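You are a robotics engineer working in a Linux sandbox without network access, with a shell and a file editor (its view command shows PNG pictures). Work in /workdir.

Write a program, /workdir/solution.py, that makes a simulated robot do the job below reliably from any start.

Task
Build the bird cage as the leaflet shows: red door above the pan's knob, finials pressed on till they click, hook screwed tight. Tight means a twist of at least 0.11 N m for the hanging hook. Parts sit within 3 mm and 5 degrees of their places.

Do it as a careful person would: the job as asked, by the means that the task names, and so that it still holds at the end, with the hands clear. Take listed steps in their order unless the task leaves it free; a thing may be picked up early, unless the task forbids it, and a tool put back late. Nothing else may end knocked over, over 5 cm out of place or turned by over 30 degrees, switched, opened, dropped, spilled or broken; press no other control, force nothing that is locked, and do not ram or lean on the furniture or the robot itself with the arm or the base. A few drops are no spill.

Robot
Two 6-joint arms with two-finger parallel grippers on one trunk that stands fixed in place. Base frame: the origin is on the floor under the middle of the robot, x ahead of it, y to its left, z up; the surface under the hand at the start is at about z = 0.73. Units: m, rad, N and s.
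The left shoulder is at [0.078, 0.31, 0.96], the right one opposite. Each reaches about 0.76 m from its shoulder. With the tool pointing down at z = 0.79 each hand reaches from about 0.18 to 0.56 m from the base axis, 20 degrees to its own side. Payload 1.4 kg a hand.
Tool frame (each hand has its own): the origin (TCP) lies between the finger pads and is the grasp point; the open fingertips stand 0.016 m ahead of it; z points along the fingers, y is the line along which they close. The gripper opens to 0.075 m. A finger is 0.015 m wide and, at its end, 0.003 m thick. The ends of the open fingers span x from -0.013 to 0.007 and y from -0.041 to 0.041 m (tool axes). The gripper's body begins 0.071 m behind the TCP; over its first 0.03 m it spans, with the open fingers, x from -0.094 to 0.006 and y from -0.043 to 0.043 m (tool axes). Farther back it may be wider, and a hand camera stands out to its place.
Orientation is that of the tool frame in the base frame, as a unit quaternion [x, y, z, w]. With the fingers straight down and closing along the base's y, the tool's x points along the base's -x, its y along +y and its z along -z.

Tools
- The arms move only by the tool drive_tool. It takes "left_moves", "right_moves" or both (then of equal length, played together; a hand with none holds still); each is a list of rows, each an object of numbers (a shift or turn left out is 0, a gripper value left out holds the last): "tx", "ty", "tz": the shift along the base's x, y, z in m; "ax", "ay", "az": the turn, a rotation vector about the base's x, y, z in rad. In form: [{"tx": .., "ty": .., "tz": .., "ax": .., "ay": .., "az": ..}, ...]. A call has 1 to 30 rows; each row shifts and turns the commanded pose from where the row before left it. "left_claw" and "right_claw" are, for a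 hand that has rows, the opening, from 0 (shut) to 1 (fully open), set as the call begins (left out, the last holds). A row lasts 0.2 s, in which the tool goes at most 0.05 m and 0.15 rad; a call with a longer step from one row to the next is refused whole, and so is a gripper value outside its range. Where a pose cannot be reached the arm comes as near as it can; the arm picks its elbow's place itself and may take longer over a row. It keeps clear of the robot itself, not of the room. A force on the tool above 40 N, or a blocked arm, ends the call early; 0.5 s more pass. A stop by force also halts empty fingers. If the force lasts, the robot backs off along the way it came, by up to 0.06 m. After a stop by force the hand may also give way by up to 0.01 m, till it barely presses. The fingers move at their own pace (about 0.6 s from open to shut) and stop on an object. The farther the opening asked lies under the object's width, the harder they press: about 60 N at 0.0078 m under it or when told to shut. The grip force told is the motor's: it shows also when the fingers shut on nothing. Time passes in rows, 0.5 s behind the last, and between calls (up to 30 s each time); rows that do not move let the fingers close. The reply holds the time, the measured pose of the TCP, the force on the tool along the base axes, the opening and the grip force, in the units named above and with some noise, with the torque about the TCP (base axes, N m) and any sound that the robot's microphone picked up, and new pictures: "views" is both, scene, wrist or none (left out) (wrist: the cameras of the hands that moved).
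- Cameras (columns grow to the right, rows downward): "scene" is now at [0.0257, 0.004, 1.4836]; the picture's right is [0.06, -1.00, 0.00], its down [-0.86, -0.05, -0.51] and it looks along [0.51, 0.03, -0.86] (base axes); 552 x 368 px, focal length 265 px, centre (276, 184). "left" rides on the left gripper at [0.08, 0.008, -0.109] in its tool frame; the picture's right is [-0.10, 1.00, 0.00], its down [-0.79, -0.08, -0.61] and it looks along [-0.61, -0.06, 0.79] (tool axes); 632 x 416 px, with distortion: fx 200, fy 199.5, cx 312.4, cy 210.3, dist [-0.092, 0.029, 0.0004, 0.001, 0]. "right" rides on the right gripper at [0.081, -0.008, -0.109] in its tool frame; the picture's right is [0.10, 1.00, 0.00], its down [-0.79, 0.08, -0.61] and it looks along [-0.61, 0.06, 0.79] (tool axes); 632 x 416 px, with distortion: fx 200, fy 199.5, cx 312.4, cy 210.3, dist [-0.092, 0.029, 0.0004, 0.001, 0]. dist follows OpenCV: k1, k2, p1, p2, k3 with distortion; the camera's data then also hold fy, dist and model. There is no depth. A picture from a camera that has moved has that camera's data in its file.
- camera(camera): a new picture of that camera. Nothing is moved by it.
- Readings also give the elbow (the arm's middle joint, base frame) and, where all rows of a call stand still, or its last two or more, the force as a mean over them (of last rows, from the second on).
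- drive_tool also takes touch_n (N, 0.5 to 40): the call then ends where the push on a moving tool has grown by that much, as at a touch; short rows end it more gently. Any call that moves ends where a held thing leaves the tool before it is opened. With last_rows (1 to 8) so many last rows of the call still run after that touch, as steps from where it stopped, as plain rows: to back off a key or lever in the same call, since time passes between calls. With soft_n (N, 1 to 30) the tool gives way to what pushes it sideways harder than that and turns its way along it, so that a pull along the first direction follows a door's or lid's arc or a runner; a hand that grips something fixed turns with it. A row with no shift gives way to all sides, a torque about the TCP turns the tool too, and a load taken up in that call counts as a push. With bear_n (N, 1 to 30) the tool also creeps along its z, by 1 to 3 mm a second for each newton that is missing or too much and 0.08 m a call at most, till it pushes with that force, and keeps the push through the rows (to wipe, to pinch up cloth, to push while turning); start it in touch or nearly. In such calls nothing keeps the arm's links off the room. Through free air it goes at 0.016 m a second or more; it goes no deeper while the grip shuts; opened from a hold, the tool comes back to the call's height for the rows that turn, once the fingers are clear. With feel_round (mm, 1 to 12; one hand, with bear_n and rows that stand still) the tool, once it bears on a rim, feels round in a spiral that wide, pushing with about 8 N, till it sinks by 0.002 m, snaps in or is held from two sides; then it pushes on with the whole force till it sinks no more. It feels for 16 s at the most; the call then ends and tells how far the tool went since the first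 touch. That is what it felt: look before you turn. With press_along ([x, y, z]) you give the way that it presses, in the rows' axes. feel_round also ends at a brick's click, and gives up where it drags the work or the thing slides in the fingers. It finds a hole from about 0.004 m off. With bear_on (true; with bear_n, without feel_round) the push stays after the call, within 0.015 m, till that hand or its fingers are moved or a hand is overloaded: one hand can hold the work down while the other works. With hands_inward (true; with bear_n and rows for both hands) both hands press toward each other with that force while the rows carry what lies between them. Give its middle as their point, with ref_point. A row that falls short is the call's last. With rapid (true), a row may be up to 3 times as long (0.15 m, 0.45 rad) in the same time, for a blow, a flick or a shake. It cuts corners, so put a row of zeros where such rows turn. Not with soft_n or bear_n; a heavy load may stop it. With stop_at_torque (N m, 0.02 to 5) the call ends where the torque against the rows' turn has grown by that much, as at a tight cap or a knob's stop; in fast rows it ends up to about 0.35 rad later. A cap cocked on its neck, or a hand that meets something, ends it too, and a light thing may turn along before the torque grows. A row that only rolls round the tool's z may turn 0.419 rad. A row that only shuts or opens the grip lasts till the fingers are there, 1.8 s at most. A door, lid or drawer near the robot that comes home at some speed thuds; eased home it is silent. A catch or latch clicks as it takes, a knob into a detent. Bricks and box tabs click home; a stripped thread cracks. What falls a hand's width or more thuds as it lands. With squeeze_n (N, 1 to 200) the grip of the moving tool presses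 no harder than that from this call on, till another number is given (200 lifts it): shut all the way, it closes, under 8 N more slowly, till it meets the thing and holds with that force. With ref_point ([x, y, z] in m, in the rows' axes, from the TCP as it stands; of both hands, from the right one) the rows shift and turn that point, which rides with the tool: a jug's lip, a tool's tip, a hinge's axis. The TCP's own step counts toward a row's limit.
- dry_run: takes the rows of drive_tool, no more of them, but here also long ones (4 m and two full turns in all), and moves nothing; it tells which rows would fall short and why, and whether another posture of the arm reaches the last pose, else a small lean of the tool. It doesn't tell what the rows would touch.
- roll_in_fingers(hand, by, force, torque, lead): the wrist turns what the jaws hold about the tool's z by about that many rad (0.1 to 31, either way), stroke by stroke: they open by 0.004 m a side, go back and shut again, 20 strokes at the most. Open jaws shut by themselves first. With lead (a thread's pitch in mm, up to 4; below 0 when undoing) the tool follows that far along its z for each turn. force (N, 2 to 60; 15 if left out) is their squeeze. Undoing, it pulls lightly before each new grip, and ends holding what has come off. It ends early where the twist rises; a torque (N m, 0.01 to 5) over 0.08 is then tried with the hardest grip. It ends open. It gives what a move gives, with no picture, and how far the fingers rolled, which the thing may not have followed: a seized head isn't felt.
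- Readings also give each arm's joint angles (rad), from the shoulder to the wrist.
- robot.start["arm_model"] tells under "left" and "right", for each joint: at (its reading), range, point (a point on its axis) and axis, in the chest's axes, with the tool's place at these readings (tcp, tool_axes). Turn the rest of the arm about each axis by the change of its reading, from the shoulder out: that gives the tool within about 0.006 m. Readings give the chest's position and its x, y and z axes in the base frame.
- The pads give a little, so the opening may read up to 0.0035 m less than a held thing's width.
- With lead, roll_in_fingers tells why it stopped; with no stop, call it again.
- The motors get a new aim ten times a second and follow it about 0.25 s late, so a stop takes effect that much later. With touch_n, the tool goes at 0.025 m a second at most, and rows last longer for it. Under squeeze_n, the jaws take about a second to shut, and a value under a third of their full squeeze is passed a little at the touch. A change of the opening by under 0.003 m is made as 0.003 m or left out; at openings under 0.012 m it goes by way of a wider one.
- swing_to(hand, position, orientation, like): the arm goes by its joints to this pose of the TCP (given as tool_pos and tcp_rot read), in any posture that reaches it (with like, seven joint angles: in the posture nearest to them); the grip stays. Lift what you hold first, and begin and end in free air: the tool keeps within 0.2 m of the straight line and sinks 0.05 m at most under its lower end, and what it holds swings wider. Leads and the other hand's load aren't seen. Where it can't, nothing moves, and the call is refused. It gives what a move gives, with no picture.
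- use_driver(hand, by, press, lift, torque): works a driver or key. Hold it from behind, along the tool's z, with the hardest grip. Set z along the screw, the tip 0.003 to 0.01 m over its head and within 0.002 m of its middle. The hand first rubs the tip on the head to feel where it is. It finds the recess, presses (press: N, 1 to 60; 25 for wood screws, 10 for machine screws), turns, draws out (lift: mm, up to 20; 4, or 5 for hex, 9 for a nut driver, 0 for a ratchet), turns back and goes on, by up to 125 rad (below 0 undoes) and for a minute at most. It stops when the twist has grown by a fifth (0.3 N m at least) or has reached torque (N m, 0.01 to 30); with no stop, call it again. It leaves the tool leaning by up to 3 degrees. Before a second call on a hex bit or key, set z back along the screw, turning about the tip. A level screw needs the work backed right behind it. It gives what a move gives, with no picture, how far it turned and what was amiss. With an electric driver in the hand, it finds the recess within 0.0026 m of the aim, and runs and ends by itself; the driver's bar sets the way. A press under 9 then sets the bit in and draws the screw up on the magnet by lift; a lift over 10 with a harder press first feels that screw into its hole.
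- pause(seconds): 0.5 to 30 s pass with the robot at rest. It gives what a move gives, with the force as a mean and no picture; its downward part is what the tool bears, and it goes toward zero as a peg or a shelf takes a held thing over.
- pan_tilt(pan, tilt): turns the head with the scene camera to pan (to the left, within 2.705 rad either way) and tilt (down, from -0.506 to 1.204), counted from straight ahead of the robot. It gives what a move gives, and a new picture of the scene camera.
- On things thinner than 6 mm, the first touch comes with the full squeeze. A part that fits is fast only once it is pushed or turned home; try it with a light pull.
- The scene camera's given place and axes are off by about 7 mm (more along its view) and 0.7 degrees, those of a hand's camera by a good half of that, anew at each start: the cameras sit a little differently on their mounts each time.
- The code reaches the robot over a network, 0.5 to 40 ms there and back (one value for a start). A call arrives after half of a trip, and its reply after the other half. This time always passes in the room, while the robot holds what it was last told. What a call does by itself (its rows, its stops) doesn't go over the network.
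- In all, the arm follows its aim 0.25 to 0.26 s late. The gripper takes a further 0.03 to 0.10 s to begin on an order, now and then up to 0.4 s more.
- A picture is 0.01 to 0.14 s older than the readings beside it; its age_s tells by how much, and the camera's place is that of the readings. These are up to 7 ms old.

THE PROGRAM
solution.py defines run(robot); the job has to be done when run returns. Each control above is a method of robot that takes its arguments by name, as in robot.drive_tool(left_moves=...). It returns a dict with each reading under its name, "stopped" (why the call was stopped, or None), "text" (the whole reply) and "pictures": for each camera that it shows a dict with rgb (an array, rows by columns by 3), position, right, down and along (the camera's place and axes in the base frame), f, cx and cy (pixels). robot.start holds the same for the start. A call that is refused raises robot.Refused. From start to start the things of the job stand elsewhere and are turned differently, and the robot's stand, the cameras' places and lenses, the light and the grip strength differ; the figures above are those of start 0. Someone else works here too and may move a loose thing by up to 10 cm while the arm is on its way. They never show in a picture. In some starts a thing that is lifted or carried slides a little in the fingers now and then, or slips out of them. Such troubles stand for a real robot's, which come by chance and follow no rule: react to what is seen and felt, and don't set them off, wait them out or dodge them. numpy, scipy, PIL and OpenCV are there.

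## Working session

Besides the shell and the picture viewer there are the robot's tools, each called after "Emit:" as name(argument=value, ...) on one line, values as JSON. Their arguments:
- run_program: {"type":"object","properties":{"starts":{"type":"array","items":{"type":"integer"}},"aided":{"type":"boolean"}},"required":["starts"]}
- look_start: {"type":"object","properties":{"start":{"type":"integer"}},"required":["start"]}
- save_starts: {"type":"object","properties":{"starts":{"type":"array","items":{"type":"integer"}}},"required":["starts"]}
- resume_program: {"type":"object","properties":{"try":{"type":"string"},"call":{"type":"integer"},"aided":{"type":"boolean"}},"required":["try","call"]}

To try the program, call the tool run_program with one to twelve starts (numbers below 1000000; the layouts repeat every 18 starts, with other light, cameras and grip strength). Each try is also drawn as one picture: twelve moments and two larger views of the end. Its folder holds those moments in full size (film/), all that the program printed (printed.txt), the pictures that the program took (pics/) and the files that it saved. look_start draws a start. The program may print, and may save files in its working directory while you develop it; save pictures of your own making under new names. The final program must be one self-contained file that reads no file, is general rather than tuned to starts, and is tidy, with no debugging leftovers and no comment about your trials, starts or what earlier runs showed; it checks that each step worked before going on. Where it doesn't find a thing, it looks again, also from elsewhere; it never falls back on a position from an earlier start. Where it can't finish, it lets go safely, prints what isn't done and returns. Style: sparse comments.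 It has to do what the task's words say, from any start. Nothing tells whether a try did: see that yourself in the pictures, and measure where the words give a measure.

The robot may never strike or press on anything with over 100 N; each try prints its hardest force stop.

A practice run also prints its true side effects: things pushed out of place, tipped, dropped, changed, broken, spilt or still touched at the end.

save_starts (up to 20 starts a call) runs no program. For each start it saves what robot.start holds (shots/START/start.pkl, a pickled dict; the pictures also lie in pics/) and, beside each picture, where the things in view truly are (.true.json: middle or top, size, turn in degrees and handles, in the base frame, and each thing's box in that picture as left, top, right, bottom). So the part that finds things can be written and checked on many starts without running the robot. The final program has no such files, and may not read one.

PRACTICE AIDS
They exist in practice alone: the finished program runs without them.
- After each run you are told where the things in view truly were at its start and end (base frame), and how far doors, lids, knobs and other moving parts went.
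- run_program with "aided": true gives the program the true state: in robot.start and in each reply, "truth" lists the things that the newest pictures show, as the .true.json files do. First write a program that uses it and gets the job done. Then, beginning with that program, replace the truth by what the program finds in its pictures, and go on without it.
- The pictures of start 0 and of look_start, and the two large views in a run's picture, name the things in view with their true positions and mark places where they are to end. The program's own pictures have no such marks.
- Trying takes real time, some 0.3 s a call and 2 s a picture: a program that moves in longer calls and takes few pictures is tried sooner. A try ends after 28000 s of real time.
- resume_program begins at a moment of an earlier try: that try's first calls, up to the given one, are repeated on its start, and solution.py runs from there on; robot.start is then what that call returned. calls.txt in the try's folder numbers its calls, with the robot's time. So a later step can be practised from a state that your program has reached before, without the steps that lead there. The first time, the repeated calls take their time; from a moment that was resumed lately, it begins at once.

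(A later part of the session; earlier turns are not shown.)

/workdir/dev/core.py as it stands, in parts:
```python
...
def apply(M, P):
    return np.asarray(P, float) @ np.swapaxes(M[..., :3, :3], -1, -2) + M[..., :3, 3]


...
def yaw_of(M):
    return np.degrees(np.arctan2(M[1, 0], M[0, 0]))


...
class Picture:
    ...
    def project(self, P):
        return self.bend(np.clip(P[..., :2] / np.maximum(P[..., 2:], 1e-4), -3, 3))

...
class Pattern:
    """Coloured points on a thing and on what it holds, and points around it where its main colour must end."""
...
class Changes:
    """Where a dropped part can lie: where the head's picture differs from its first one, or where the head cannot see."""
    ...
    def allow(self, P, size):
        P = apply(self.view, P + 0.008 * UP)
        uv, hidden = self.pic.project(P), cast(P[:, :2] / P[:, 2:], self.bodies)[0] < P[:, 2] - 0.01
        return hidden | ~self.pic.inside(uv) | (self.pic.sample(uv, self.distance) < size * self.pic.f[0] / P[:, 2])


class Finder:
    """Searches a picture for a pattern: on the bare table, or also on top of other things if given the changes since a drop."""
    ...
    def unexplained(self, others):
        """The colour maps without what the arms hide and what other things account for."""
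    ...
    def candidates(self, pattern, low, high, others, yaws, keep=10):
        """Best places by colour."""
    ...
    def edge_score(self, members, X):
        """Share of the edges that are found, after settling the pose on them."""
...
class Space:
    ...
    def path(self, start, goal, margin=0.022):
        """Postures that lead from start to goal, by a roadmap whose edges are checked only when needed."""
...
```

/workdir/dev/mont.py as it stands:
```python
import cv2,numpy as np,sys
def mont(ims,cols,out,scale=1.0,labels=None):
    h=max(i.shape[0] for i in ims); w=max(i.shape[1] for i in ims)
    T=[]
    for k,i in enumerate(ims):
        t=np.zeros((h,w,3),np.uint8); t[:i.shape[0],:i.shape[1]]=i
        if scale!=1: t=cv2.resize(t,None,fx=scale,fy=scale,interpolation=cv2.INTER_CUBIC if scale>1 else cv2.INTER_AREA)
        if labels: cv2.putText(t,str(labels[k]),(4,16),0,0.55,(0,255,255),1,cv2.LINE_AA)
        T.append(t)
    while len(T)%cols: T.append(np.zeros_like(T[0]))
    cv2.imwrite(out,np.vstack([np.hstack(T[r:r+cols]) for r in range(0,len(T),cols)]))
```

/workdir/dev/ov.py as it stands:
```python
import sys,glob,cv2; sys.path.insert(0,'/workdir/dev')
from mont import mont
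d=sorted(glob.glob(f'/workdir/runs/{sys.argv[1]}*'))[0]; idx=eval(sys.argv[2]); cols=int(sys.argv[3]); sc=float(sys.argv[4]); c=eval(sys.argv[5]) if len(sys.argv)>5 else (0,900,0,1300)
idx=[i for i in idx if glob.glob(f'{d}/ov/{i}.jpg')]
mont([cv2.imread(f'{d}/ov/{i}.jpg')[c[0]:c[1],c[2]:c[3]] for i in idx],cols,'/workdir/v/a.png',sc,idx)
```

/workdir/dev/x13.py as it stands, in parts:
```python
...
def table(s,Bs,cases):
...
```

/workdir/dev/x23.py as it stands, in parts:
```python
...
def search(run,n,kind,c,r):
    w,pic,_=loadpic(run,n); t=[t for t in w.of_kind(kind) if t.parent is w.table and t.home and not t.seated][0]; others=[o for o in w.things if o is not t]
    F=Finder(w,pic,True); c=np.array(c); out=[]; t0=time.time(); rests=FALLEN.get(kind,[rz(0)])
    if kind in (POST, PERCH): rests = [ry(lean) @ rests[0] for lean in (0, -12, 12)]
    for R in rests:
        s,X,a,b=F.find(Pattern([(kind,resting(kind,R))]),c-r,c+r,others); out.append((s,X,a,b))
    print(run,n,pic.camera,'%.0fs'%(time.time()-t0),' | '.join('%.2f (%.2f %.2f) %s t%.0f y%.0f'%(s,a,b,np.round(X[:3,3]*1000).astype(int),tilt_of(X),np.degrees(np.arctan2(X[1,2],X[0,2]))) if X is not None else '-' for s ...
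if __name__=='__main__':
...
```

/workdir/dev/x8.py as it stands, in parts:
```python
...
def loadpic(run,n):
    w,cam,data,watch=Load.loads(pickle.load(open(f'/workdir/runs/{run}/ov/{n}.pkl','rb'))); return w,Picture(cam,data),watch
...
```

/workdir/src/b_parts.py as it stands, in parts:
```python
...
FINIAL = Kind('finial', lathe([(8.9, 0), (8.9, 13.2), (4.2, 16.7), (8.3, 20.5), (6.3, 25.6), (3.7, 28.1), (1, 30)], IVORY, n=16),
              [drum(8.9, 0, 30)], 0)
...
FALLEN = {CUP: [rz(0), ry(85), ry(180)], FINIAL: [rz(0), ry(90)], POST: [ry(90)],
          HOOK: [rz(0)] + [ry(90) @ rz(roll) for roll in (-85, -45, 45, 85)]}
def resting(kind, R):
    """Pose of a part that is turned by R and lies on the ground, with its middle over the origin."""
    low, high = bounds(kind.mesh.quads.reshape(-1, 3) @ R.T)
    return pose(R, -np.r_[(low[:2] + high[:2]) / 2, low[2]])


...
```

View /workdir/v/a.png

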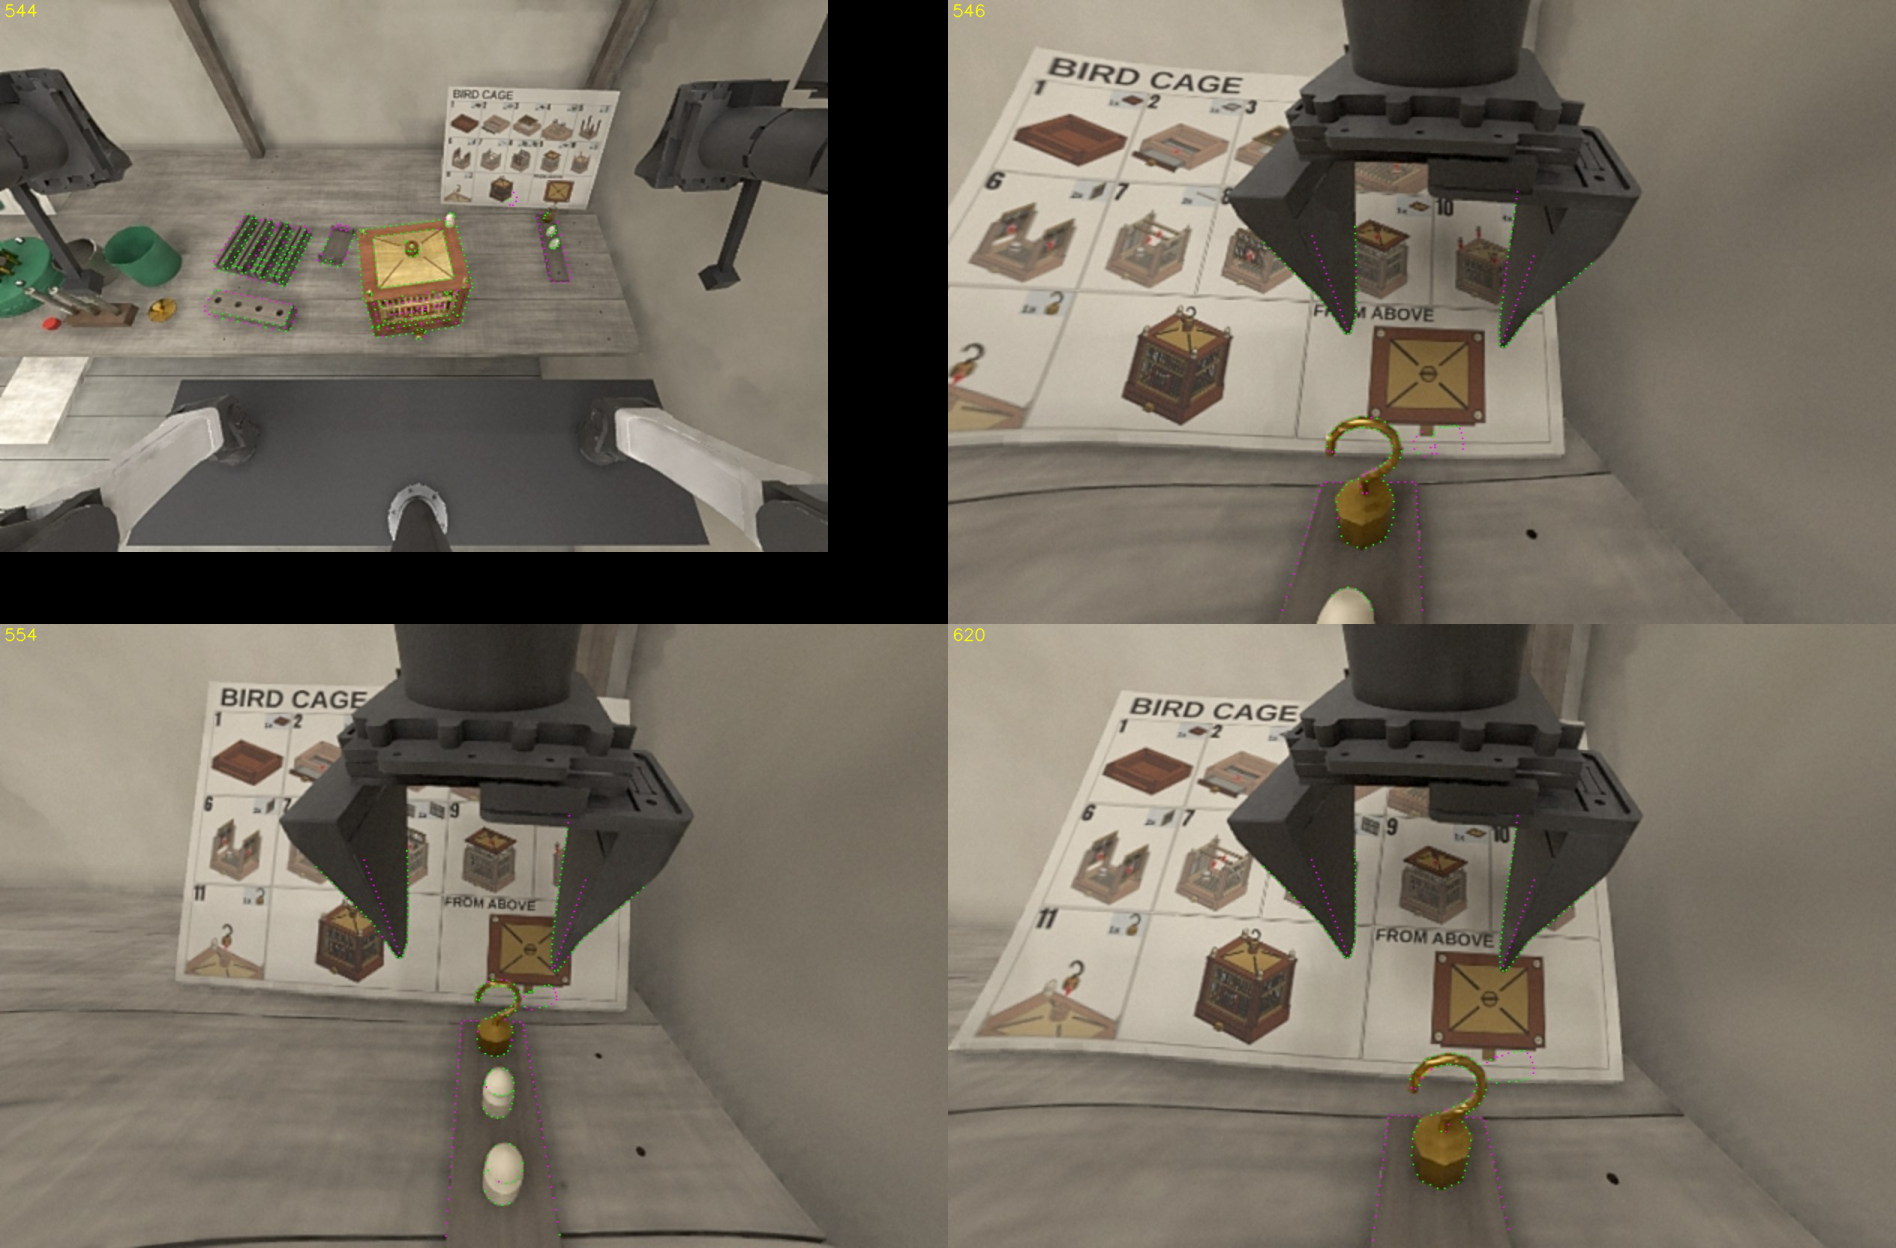

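```bash
cd /workdir && cat src/f_find.py; ls runs/030_start92 runs/030_start92/film
```

```text
# ---------------------------------------------------------------- finding things on the table

class Pattern:
    """Coloured points on a thing and on what it holds, and points around it where its main colour must end."""

    def __init__(self, members):
        self.members = members
        kind, upright = members[0][0], tilt_of(members[0][1]) < 45
        self.turns = kind.turns if upright else 1
        rng = np.random.default_rng(0)
        corners = np.concatenate([apply(M, k.mesh.corners) for k, M in self.members])
        low, high = corners.min(0), corners.max(0)
        points, stuffs, slopes = [], [], []
        for azimuth in range(45, 360, 90):
            eye = pose(rz(azimuth) @ rx(170 if kind is RACK else 155)) @ shift(0, 0, -1)
            seen = apply(inv(eye), corners)
            seen = seen[:, :2] / seen[:, 2:]
            xy = rng.uniform(seen.min(0), seen.max(0), (1500, 2))
            depth, _, stuff, normal = cast(xy, [(k.mesh, inv(eye) @ M) for k, M in self.members])
            points.append(apply(eye, np.c_[xy, np.ones(len(xy))] * depth[:, None]))
            stuffs.append(stuff)
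            slopes.append(normal @ eye[2, :3])
        points, stuffs, slopes = map(np.concatenate, (points, stuffs, slopes))
        if kind is CUP and not upright:
            stuffs = np.where((stuffs == CHINA) & (slopes > 0.6) & (points[:, 2] > 0.02), IVORY, ANY)
        elif kind in (CUP, RACK):
            stuffs[points[:, 2] < high[2] - (0.0005 if kind is CUP else 0.012)] = ANY
        present = [s for s in np.unique(stuffs) if s not in (ANY, SLATE) and (stuffs == s).sum() > 8]
        share = np.sqrt([(stuffs == s).sum() for s in present])
        pick = np.concatenate([rng.choice(np.flatnonzero(stuffs == s), int(n)) for s, n in zip(present, 100 * share / share.sum())])
        main = present[share.argmax()]
        own = points[stuffs == main]
        around = np.c_[rng.uniform(low[:2] - 0.03, high[:2] + 0.03, (2000, 2)), np.zeros(2000)]
        gap = cdist(around[:, :2], own[:1500, :2]).min(1)
        around = around[(gap > 0.008) & (gap < (0.04 if kind is RACK else 0.02))][:50]
        around[:, 2] = np.percentile(own[:, 2], 80)
        order = rng.permutation(len(pick) + len(around))
        self.points = np.r_[points[pick], around][order]
        self.stuff = np.r_[stuffs[pick], np.full(len(around), main)][order]
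        self.outside = order >= len(pick)
        self.size = np.linalg.norm(high[:2] - low[:2]) / 2


class Changes:
    """Where a dropped part can lie: where the head's picture differs from its first one, or where the head cannot see."""

    def __init__(self, world, first, pic):
        self.pic, self.view, self.bodies = pic, inv(world.camera_pose(pic)), world.bodies(pic)
        a, b = (tones(cv2.GaussianBlur(p.rgb, (0, 0), 1)) for p in (first, pic))
        same = np.maximum(b - cv2.dilate(a, None), cv2.erode(a, None) - b).max(2) < 0.08
        self.distance = cv2.distanceTransform(same.astype(np.uint8), cv2.DIST_L2, 3)

    def allow(self, P, size):
        P = apply(self.view, P + 0.008 * UP)
        uv, hidden = self.pic.project(P), cast(P[:, :2] / P[:, 2:], self.bodies)[0] < P[:, 2] - 0.01
        return hidden | ~self.pic.inside(uv) | (self.pic.sample(uv, self.distance) < size * self.pic.f[0] / P[:, 2])


class Finder:
    """Searches a picture for a pattern: on the bare table, or also on top of other things if given the changes since a drop."""

    def __init__(self, world, pic, changes=None):
        self.world, self.pic, self.changes, self.dropped = world, pic, changes, changes is not None
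        self.view = inv(world.camera_pose(pic))
        self.ground = world.table.pose
        scale = pic.f[0] / (1.15 * (world.camera_pose(pic)[2, 3] - TABLE_Z))
        tone = tones(cv2.GaussianBlur(pic.rgb, (0, 0), 0.7))
        light, chroma = np.ascontiguousarray(tone[..., 2]), tone[..., 0] + 1j * tone[..., 1]

        def bump(size):
            side = min(2 * int(size * scale / 2) + 3, 61)
            return cv2.morphologyEx(light, cv2.MORPH_TOPHAT, cv2.getStructuringElement(cv2.MORPH_ELLIPSE, (side, side)))

        grey = np.clip(2 - np.abs(chroma) / 0.15, 0, 1)
        self.maps = np.zeros((len(COLOUR_TABLE),) + light.shape, np.float32)
        for stuff in (WOOD, CANE, BRASS, BEECH):
            pure = complex(*COLOURS[stuff][:2])
            self.maps[stuff] = np.clip(np.abs(chroma) / abs(pure) / 0.4 - 0.3, 0, 1) * np.exp(-(np.angle(chroma / pure) / 0.45) ** 4)
        self.maps[CHINA] = grey * np.clip(bump(0.014) / 0.25 - 0.15, 0, 1)
        around = cv2.medianBlur(np.clip(128 + 64 * light, 0, 255).astype(np.uint8), min(2 * int(0.05 * scale) + 3, 91)) / 64 - 2
        self.maps[IVORY] = grey * np.clip(np.minimum(bump(0.05), light - around) / 0.3 - 0.4, 0, 1)
        self.maps[STEEL] = grey * np.clip((-tone[..., 0] - tone[..., 1]) / 0.08, 0, 1)
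        self.maps[:, [0, -1]] = self.maps[:, :, [0, -1]] = 0

    def unexplained(self, others):
        """The colour maps without what the arms hide and what other things account for."""
        bodies = [(t.kind.mesh, t.pose) for t in others] + [b for arm in self.world.arms.values() for b in arm.bodies()]
        maps = self.maps.copy()
        for family in ([WOOD, CANE, BRASS, BEECH], [CHINA, IVORY, STEEL]):
            mask = np.zeros(maps.shape[1:], np.uint8)
            for mesh, M in bodies:
                quads = apply(self.view @ M, mesh.quads[np.isin(mesh.stuff, family + [BLACK, ANY])])
                for quad in np.rint(self.pic.project(quads[quads[..., 2].min(1) > 0.01])).astype(np.int32):
                    cv2.fillConvexPoly(mask, quad, 1)
            maps[family] = np.minimum(maps[family], 1 - 0.85 * cv2.dilate(mask, np.ones((3, 3))))
        return maps

    def colour_score(self, pattern, places, count, maps):
        M = self.view @ self.ground
        P, stuff, outside = pattern.points[:count].astype(np.float32), pattern.stuff[:count], pattern.outside[:count]
        label = np.where(outside, -1, stuff)
        groups = (label[:, None] == np.unique(label)).astype(np.float32)
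        scores = []
        for part in np.array_split(places.astype(np.float32), len(places) // 8000 + 1):
            x, y, z, yaw = part.T[..., None]
            c, s = np.cos(np.radians(yaw)), np.sin(np.radians(yaw))
            Q = np.stack([x + c * P[:, 0] - s * P[:, 1], y + s * P[:, 0] + c * P[:, 1], z + P[:, 2]], -1)
            uv = np.clip(np.rint(self.pic.project(apply(M, Q))), 0, self.pic.size - 1).astype(int)
            value = maps[stuff, uv[..., 1], uv[..., 0]]
            value = np.where(outside, 1 - (value if self.dropped else self.maps[stuff, uv[..., 1], uv[..., 0]]), value)
            scores.append(np.exp(np.log(value @ (groups / groups.sum(0)) + 0.03) @ groups.mean(0)))
        return np.concatenate(scores)

    def footing(self, low, high, step, others):
        """Points of a grid, within a rectangle and within the picture, on which a thing could stand."""
        grid = np.stack(np.meshgrid(np.arange(low[0], high[0], step), np.arange(low[1], high[1], step), [0]), -1).reshape(-1, 3)
        top = np.zeros(len(grid))
        for thing in others:
            kind, M = thing.kind, inv(self.ground) @ thing.pose
            over = (np.abs(apply(inv(M), grid)[:, None] - kind.centres) < kind.halves + 0.008)[..., :2].all(2)
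            top = np.maximum(top, (over * (M[2, 3] + kind.centres[:, 2] + kind.halves[:, 2])).max(1))
        grid = np.r_[grid, (grid + top[:, None] * UP)[top > 0]] if self.dropped else grid[top == 0]
        P = apply(self.ground, grid)
        usable = [self.pic.inside(self.pic.project(apply(self.view, P)))] + [fence.distance(P) > 0 for fence in self.world.fences[2:]]
        return grid[np.all(usable, 0)]

    def candidates(self, pattern, low, high, others, yaws, keep=10):
        """Best places by colour."""
        fine = self.unexplained(others)
        coarse = np.array([cv2.blur(cv2.dilate(m, np.ones((3, 3))), (3, 3)) for m in fine])
        step, turns = np.clip(pattern.size / 7, 0.003, 0.011), pattern.turns
        grid = self.footing(low, high, step, others)
        if self.dropped:
            grid = grid[self.changes.allow(apply(self.ground, grid), pattern.size) if len(grid) else []]
        if not len(grid):
            return []
        if yaws is None or not turns:
            yaws = np.arange(0, 360 / turns, 10) if turns else [0]
        places = np.concatenate([np.c_[grid, np.full(len(grid), yaw)] for yaw in yaws])
        places = places[np.argsort(-self.colour_score(pattern, places, 30, coarse))[:8000]]
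        rng, jitter = np.random.default_rng(0), np.array([step, step, 0, 10 * (turns > 0)]) / 2
        for scale, count, maps in ((1, 800, coarse), (0.6, 400, fine), (0.3, 400, fine)):
            places = places[np.argsort(-self.colour_score(pattern, places, None, maps))]
            cells = np.unique(np.floor(places / (jitter * 2 + 1e-9)), axis=0, return_index=True)[1]
            places = places[np.sort(cells)[:count]]
            places = np.r_[places, np.repeat(places, 6, 0) + rng.normal(size=(6 * len(places), 4)) * jitter * scale]
        scores, found = self.colour_score(pattern, places, None, fine), []
        while len(found) < keep and scores.max() > 0.3:
            k = scores.argmax()
            found.append((scores[k], self.ground @ pose(rz(places[k, 3]), places[k, :3])))
            scores[(np.linalg.norm(places[:, :2] - places[k, :2], axis=1) < 0.015) & (np.abs(wrap(places[:, 3] - places[k, 3])) < 12)] = 0
        return found

    def edge_score(self, members, X):
        """Share of the edges that are found, after settling the pose on them."""
        sd = spread(4, 4, 1.5, 4, 4, 5) if self.dropped else spread(4, 4, 0.5, 0.2, 0.2, 3)
        share = 0.0
        for scale in (1, 0.4):
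            o = Outline(self.pic, [(k.mesh, self.view @ X @ M) for k, M in members], range(len(members)), 2)
            if len(o.uv) < 12:
                return 0.0, X
            A = o.gain @ adjoint(self.view @ X) * sd * scale
            o.scan(np.clip(3 * np.linalg.norm(A, axis=1).max(), 4, 30))
            z = o.search(A, 600)
            share, X = o.agree(A @ z).mean(), X @ twist(z * sd * scale)
        return share, X

    def find(self, pattern, low, high, others, yaws=None):
        """Score of the likeliest place, and the pose of the pattern's first member there."""
        found = [(0.0, None)]
        for colour, X in self.candidates(pattern, low, high, others, yaws):
            edges, X = self.edge_score(pattern.members, X)
            found.append(((colour + edges) / 2, X @ pattern.members[0][1]))
        return max(found, key=lambda f: f[0])
runs/030_start92:
calls.txt
ck
film
film.png
ov
parent.txt
pics
printed.txt
solution.py
trace.txt

runs/030_start92/film:
00_0s.png
01_668s.png
02_1268s.png
03_1575s.png
04_1864s.png
05_2007s.png
06_2186s.png
07_2341s.png
08_2467s.png
09_2529s.png
10_2589s.png
11_2642s.png
```

View /workdir/runs/030_start92/film.png

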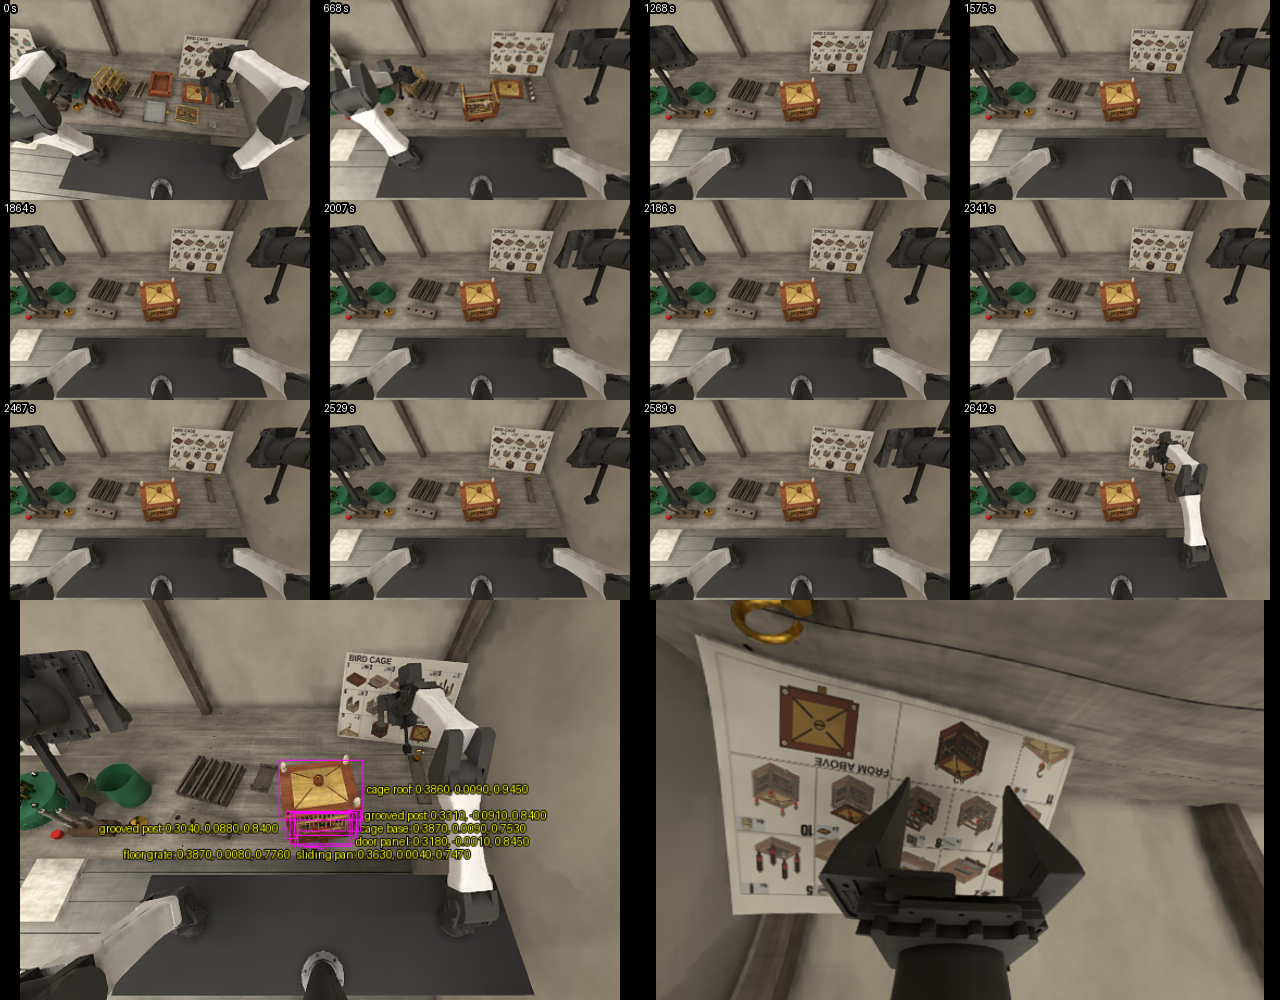

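```bash
cd /workdir && cat dev/x8.py; cat > dev/x40.py <<'E'
import sys; sys.path.insert(0,'/workdir/dev')
from x8 import *
w0,p0,*_=loadpic('029_start92',int(sys.argv[1]))
w,p,*_=loadpic('030_start92',544)
w.see(p)
ch=Changes(w,p0,p)
im=np.hstack([p0.raw,p.raw])[:,:,::-1]
m=np.clip(ch.distance*20,0,255).astype(np.uint8)
g=np.array(list(product(np.arange(0.18,0.78,0.004),np.arange(-0.66,0.66,0.004),[0])))
P=apply(w.table.pose,g); ok=ch.allow(P,0.018)
o=p.raw[:,:,::-1].copy()
for uv in np.rint(p.project(apply(ch.view,P[ok]))).astype(int):
    if 0<=uv[0]<o.shape[1] and 0<=uv[1]<o.shape[0]: o[uv[1],uv[0]]=(0,0,255)
cv2.imwrite('/workdir/v/a.png',cv2.resize(np.vstack([im,np.hstack([np.dstack([m]*3),o])]),None,fx=1.6,fy=1.6))
print([ (np.round(f.centres*1000),np.round(f.halves*1000)) for f in w.fences[2:]])
E
grep -m1 "see scene" runs/029_start92/trace.txt
```

```text
import sys; sys.path.insert(0,'/workdir/dev')
from dry import *
def loadpic(run,n):
    w,cam,data,watch=Load.loads(pickle.load(open(f'/workdir/runs/{run}/ov/{n}.pkl','rb'))); return w,Picture(cam,data),watch
def tint(w,pic,thing):
    mesh=thing.kind.mesh; view=inv(w.camera_pose(pic))
    marks=mesh.quads[np.isin(mesh.stuff,(RED,WOOD))]
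    if not len(marks): return 0,0
    P=apply(view@thing.pose,marks.reshape(-1,3)); xy=P[:,:2]/np.maximum(P[:,2:],.01); low,high=np.clip((xy.min(0),xy.max(0)),-1.6,1.6)
    xy=np.stack(np.meshgrid(*(np.arange(a,b,1.5/pic.f[0]) for a,b in zip(low,high))),-1).reshape(-1,2)
    _,body,stuff,_=cast(xy,w.bodies(pic)); uv=pic.bend(xy); k=(body==w.things.index(thing))&np.isin(stuff,(RED,WOOD))&pic.inside(uv)
    if not k.any(): return 0,0
    l=likeness(tones(pic.sample(uv[k])),stuff[k]); return k.sum(),l.mean()
if __name__=='__main__':
  for run in sys.argv[1].split():
    print(run)
    for f in sorted(int(os.path.basename(f)[:-4]) for f in glob.glob(f'/workdir/runs/{run}/ov/*.pkl')):
        w,pic,watch=loadpic(run,f)
        if not(f<23 or any(t.kind is RACK for t in watch)): continue
        L=[t for t in w.of_kind(LONG,DOOR) if not t.seated]
        if not L: continue
        _see=harness._see; _see(w,pic,watch); out=[]
        for t in L:
            for u in L: u.kind=LONG
            t.kind=DOOR; out.append('%4d %.2f'%tint(w,pic,t))
        for t in w.of_kind(SHORT):
            if t.seated: continue
            a=tint(w,pic,t); t.local=t.local@at(0,0,0,180); out.append('   %4d %.2f/%4d %.2f'%(a+tint(w,pic,t))); t.local=t.local@at(0,0,0,180)
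        print(f,pic.camera,*out)
[15] see scene inn 0.3 0.06
```

```bash
cd /workdir && python3 dev/x40.py 15
```

```text
[(array([[ 963.,  -95.,  395.],
       [ 972.,  -95.,  425.],
       [ 981.,  -95.,  455.],
       [ 990.,  -95.,  485.],
       [ 999.,  -95.,  515.],
       [ 963., -368.,  395.],
       [ 972., -368.,  425.],
       [ 981., -368.,  455.],
       [ 990., -368.,  485.],
       [ 999., -368.,  515.]]), array([[237., 233., 395.],
       [228., 233., 425.],
       [219., 233., 455.],
       [210., 233., 485.],
       [201., 233., 515.],
       [237.,  40., 395.],
       [228.,  40., 425.],
       [219.,  40., 455.],
       [210.,  40., 485.],
       [201.,  40., 515.]])), (array([[1028.,    0., 1000.]]), array([[ 172., 1000., 1000.]]))]
```

View /workdir/v/a.png

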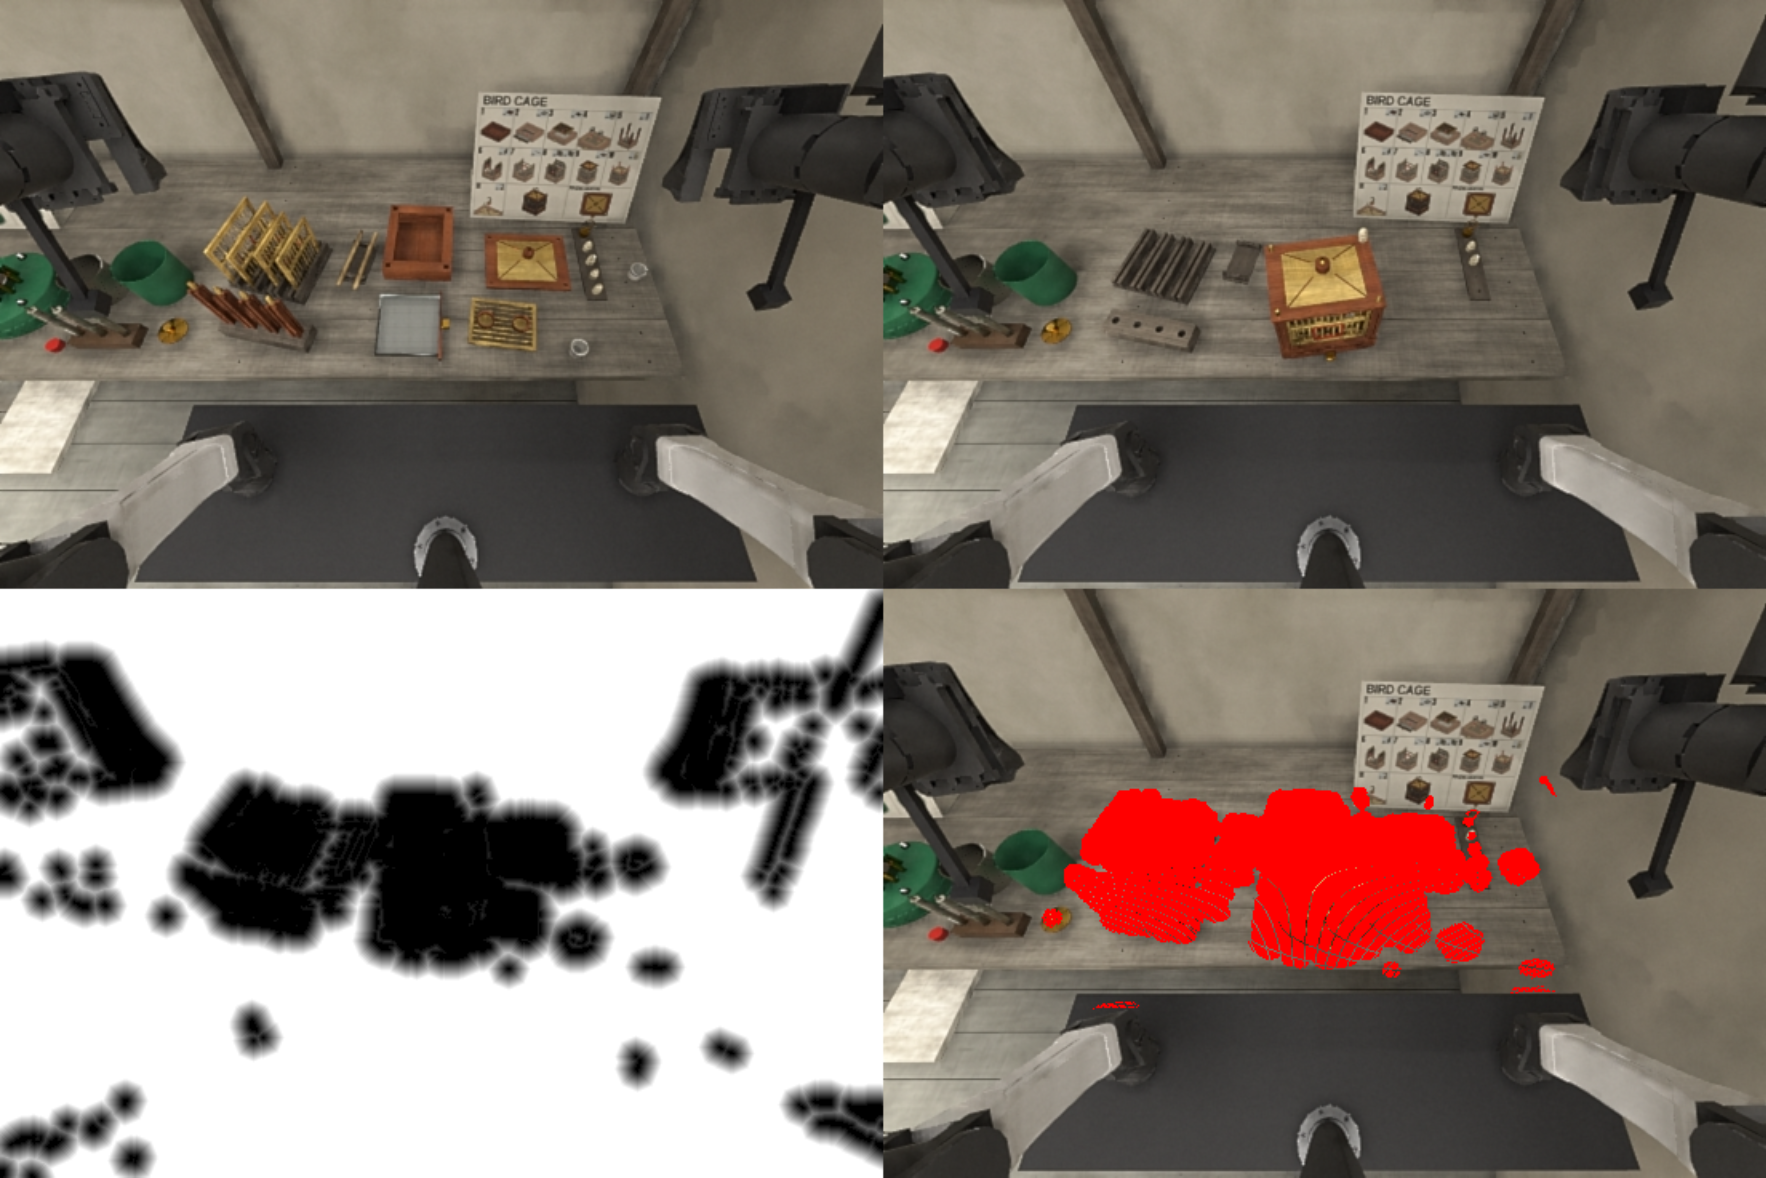

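```bash
cd /workdir && python3 dev/ov.py 030_start92 "[548,550,552,631]" 2 0.75; grep -n "^\[53[0-9]\]\|^\[54[0-7]\]" runs/029_start92/trace.txt | cut -c1-250
```

```text
776:[530] see right inn 0.3 0.10 base:0.66/29 [-0.  -0.1  0.  -0.  -0.   0. ] finial:0.96/26 [ 0.1 -0.1  0.1 -0.   0.  -0. ]
777:[530] seated finial [ 0.1  0.1  0.1 -0.   0.  -0. ] 26 0.9610228956806535
778:[530] == checkpoint step 19 done real 1121
779:[531] pan_tilt r 0 {'pan': 0.0, 'tilt': 1.05} t 808.5 F [0.7, 0.2, 0.5] w 31.6 stops so far: 1, the hardest at 40 N
780:[531] fit finial right -0.11 tilt 40 [ 0.  0. 10.] 0.0
781:[532] drive_tool r 19 {'right_claw': 0.42} t 813.0 F [0.3, -0.1, -0.5] w 31.6 stops so far: 1, the hardest at 40 N
782:[533] see right inn 0.6 0.04 strip:0.47/100 [-0.1 -0.1 -0.   0.  -0.  -0. ] finial:0.93/20 [ 0.  0.  0. -0.  0. -0.]
783:[533] expect finial 20 0.93
784:[534] drive_tool r 3  t 814.3 F [0.3, -0.1, 0.9] w 31.6 stops so far: 1, the hardest at 40 N
785:[535] see right inn 0.6 0.12 finial:0.76/30 [ 0.  0.  0. -0. -0. -0.]
786:[535] expect finial 30 0.76
787:[536] drive_tool r 6  t 816.2 F [-0.8, 0.5, 0.8] w 31.6 stops so far: 1, the hardest at 40 N
788:[537] drive_tool r 1 {'squeeze_n': 200, 'right_claw': 0.0} t 817.1 F [0.3, -0.7, 0.7] w 16.8 stops so far: 1, the hardest at 40 N
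789:[538] drive_tool r 6  t 818.8 F [0.6, -0.6, -0.7] w 16.8 stops so far: 1, the hardest at 40 N
790:[539] see right inn 0.2 0.04 finial:0.35/28 [ 0.1  0.   0.2 -0.  -0.  -0. ]
791:[540] drive_tool r 21  t 821.0 F [0.1, -0.1, 0.6] w 0.0 heard: thud stops so far: 1, the hardest at 40 N stopped in row 8 (right hand): the held thing left the tool; the commanded pose is now the measured one
792:[541] drive_tool r 1 {'right_claw': 0.42} t 821.9 F [-0.6, -0.4, -0.3] w 32.0 stops so far: 1, the hardest at 40 N
793:[542] drive_tool r 6  t 823.6 F [-1.1, -1.1, -0.8] w 32.0 stops so far: 1, the hardest at 40 N
794:[542] TROUBLE the finial slipped out
795:[542] == checkpoint trouble real 1133
796:[543] drive_tool r 12  t 826.6 F [-0.4, 0.5, 0.4] w 32.0 stops so far: 1, the hardest at 40 N
797:[544] pan_tilt r 0 {'pan': 0.0, 'tilt': 1.05} t 827.6 F [0.0, 0.1, -0.4] w 32.0 stops so far: 1, the hardest at 40 N
798:[544] see scene inn 3.2 0.18
799:[544] guess finial scene 0.0 [0. 0. 0. 0. 0. 0.]
800:[544] find dropped finial scene 0.44 [ 674.7 -290.6  726.4] t0 r5 | 0.82 [ 664.5 -386.5  735.3] t90 r-1 |
801:[544] truth []
802:[545] drive_tool r 19 {'right_claw': 1.0} t 835.2 F [-1.4, -0.5, 0.2] w 74.5 stops so far: 1, the hardest at 40 N
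803:[546] see right inn 2.2 0.36
804:[546] guess finial right 0.0 [0. 0. 0. 0. 0. 0.]
805:[546] find dropped finial right 0.53 [ 646.3 -423.1  734.1] t4 r-13 | 0.69 [ 663.5 -410.4  735.3] t90 r1 |
806:[546] see right inn 0.1 0.01
807:[547] pan_tilt r 0 {'pan': 0.0, 'tilt': 1.05} t 837.5 F [-1.6, 0.4, -0.2] w 74.5 stops so far: 1, the hardest at 40 N
808:[547] TROUBLE no grip takes the finial to its place
809:[547] == checkpoint trouble real 1145
```

View /workdir/v/a.png

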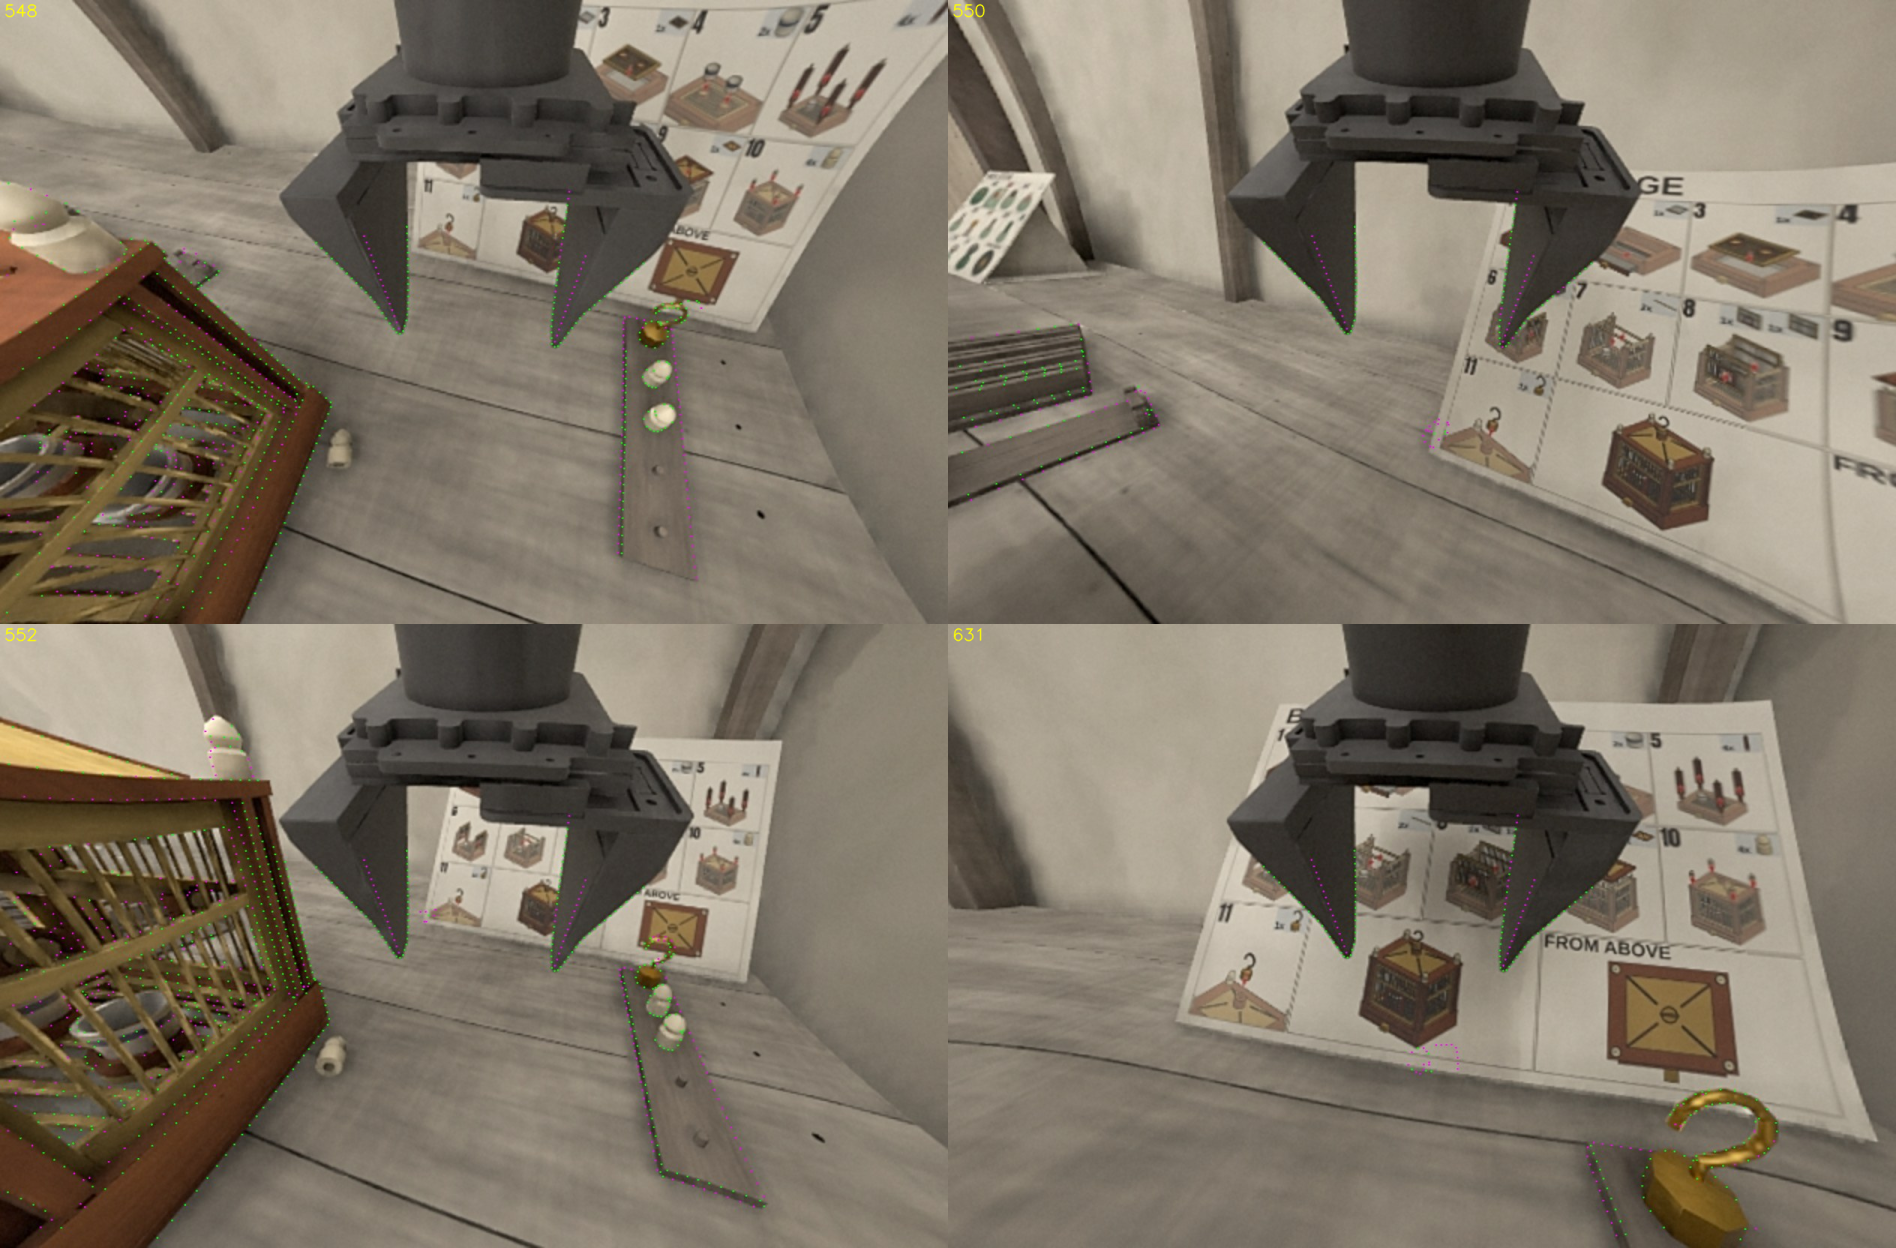

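```bash
cd /workdir && cat > dev/x41.py <<'E'
import sys; sys.path.insert(0,'/workdir/dev')
from x8 import *
w0,p0,*_=loadpic('029_start92',15)
w,p,*_=loadpic('030_start92',544); harness._see(w,p)
ch=Changes(w,p0,p)
ims=[]
for n in (548,552):
    w,pic,_=loadpic('030_start92',n); harness._see(w,pic)
    thing=[t for t in w.things if t.astray][0]
    f=Finder(w,pic,ch); others=[t for t in w.things if t is not thing]
    pat=Pattern([(FINIAL,resting(FINIAL,FALLEN[FINIAL][1]))])
    for low,high in (((0.26,-0.5),(0.78,0.05)),((0.38,-0.16),(0.5,-0.09))):
        print(n,low)
        for c,X in f.candidates(pat,np.array(low),np.array(high),others,None):
            e,Y=f.edge_score(pat.members,X); print('  %.2f %.2f'%(c,e),Y[:3,3]*1000,round(yaw_of(Y)))
    m=f.unexplained(others)[IVORY]
    ims.append(np.hstack([pic.raw[:,:,::-1],np.dstack([(m*255).astype(np.uint8)]*3)])[::-1,::-1])
cv2.imwrite('/workdir/v/a.png',cv2.resize(np.vstack(ims),None,fx=1.4,fy=1.4))
E
python3 dev/x41.py; sed -n '/^def tones/,/^class Outline/p' src/c_view.py; grep -n "COLOURS\|FALLEN" src/b_parts.py src/i_grip.py src/c_view.py
```

```text
548 (0.26, -0.5)
  0.95 0.34 [723.3 -96.9 726.5] -33
  0.95 0.32 [725.4 -96.5 726.5] -56
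  0.95 0.35 [710.9 -92.3 726.3] -171
  0.95 0.26 [713.1 -94.2 726.4] 176
  0.94 0.38 [725.  -96.3 726.6] -77
  0.93 0.47 [722.5 -95.5 726.3] -44
  0.93 0.42 [713.2 -93.7 726.4] 161
  0.93 0.50 [719.2 -93.3 726.1] -5
  0.93 0.44 [720.9 -94.2 726.4] -20
  0.92 0.31 [719.2 -92.2 726.2] 9
548 (0.38, -0.16)
  0.77 0.34 [ 441.  -128.6  728.3] -164
  0.75 0.36 [ 435.4 -128.7  728.2] -175
  0.74 0.40 [ 442.1 -132.4  727.9] -129
  0.74 0.25 [ 446.  -132.5  728.1] -149
  0.74 0.72 [ 444.5 -126.3  728.2] 27
  0.74 0.73 [ 445.  -126.4  728.1] 19
  0.73 0.51 [ 446.2 -127.2  728.2] 171
  0.73 0.42 [ 440.6 -127.7  728.2] 40
  0.72 0.40 [ 442.7 -133.7  728.1] -118
  0.71 0.54 [ 446.6 -127.8  728.1] 5
552 (0.26, -0.5)
  0.89 0.66 [ 650.4 -394.7  734.2] 138
  0.83 0.62 [ 652.7 -392.6  734.3] 125
  0.83 0.00 [620.1  50.5 727.1] -137
  0.83 0.31 [623.5  54.6 726.9] 50
  0.83 0.17 [703.2  51.4 726.8] -102
  0.83 0.25 [620.6  50.5 726.9] 70
  0.83 0.00 [702.2  48.7 726.4] -114
  0.82 0.35 [702.3  44.7 726.7] -133
  0.82 0.21 [695.8  42.5 726.6] -78
  0.82 0.24 [694.1  37.9 726.5] -94
552 (0.38, -0.16)
  0.79 0.85 [ 443.8 -126.2  728.4] 30
  0.78 0.82 [ 444.7 -126.9  728.4] 23
  0.76 0.51 [ 438.3 -129.3  727.7] -132
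  0.76 0.65 [ 442.7 -124.9  728.5] 42
  0.76 0.82 [ 437.9 -129.9  728.1] -161
  0.76 0.51 [ 441.7 -136.1  728.1] -118
  0.76 0.72 [ 438.  -129.3  727.6] -147
  0.74 0.53 [ 438.9 -128.5  727.8] -171
  0.73 0.44 [ 445.4 -129.7  728.6] 62
  0.73 0.63 [ 445.  -128.1  728.4] 11
def tones(rgb):
    c = np.log(np.maximum(rgb, 0) + 0.04)
    return np.stack([c[..., 0] - c[..., 1], c[..., 1] - c[..., 2], np.log(np.maximum(rgb.mean(-1), 0) + 0.04)], -1)


def likeness(tone, stuff):
    """0 to 1: how well a colour suits a material."""
    t = COLOUR_TABLE[stuff]
    d2 = (((tone - t[..., :3]) / t[..., 3:]) ** 2).sum(-1)
    return 1 / (1 + (d2 / 7) ** 2)


def cast(xy, bodies):
    """First hit of each ray (x, y, 1) on bodies [(mesh, pose in the camera)]: depth, body, material, normal."""
    n = len(xy)
    depth, body, stuff, normal = np.full(n, 9.0), np.full(n, -1), np.zeros(n, int), np.zeros((n, 3))
    rays = np.c_[xy, np.ones(n)]
    for k, (mesh, M) in enumerate(bodies):
        c = apply(M, mesh.corners)
        if c[:, 2].max() < 0.005:
            continue
        near = np.arange(n)
        if c[:, 2].min() > 0.005:
            c = c[:, :2] / c[:, 2:]
            near = np.flatnonzero(((xy >= c.min(0)) & (xy <= c.max(0))).all(1))
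        if not len(near):
            continue
        N = mesh.normals @ M[:3, :3].T
        Q = apply(M, mesh.quads)
        d = (N * Q[:, 0]).sum(1)
        front = np.flatnonzero(d < 0)
        if not len(front):
            continue
        walls = np.cross(np.roll(Q[front], -1, 1), Q[front]).transpose(1, 2, 0).astype(np.float32)
        for part in np.array_split(near, len(near) * len(front) // 400000 + 1):
            r = rays[part].astype(np.float32)
            hit = r @ walls[0] >= 0
            for w in walls[1:]:
                hit &= r @ w >= 0
            i, f = np.nonzero(hit)
            i, f = part[i], front[f]
            t = d[f] / np.minimum((rays[i] * N[f]).sum(1), -1e-9)
            order = np.argsort(-t)
            order = order[t[order] < depth[i[order]]]
            i, f = i[order], f[order]
            depth[i], body[i], stuff[i], normal[i] = t[order], k, mesh.stuff[f], N[f]
    return depth, body, stuff, normal


class Outline:
src/b_parts.py:150:FALLEN = {CUP: [rz(0), ry(85), ry(180)], FINIAL: [rz(0), ry(90)], POST: [ry(90)],
src/b_parts.py:162:    change = min((tilt_of(R) - tilt_of(X) for R in FALLEN.get(kind, [EYE])), key=abs)
src/c_view.py:6:COLOURS = {
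src/c_view.py:19:COLOUR_TABLE = np.array([(0, 0, 0, 9, 9, 9)] + [COLOURS[s] for s in sorted(COLOURS)], np.float32)
```

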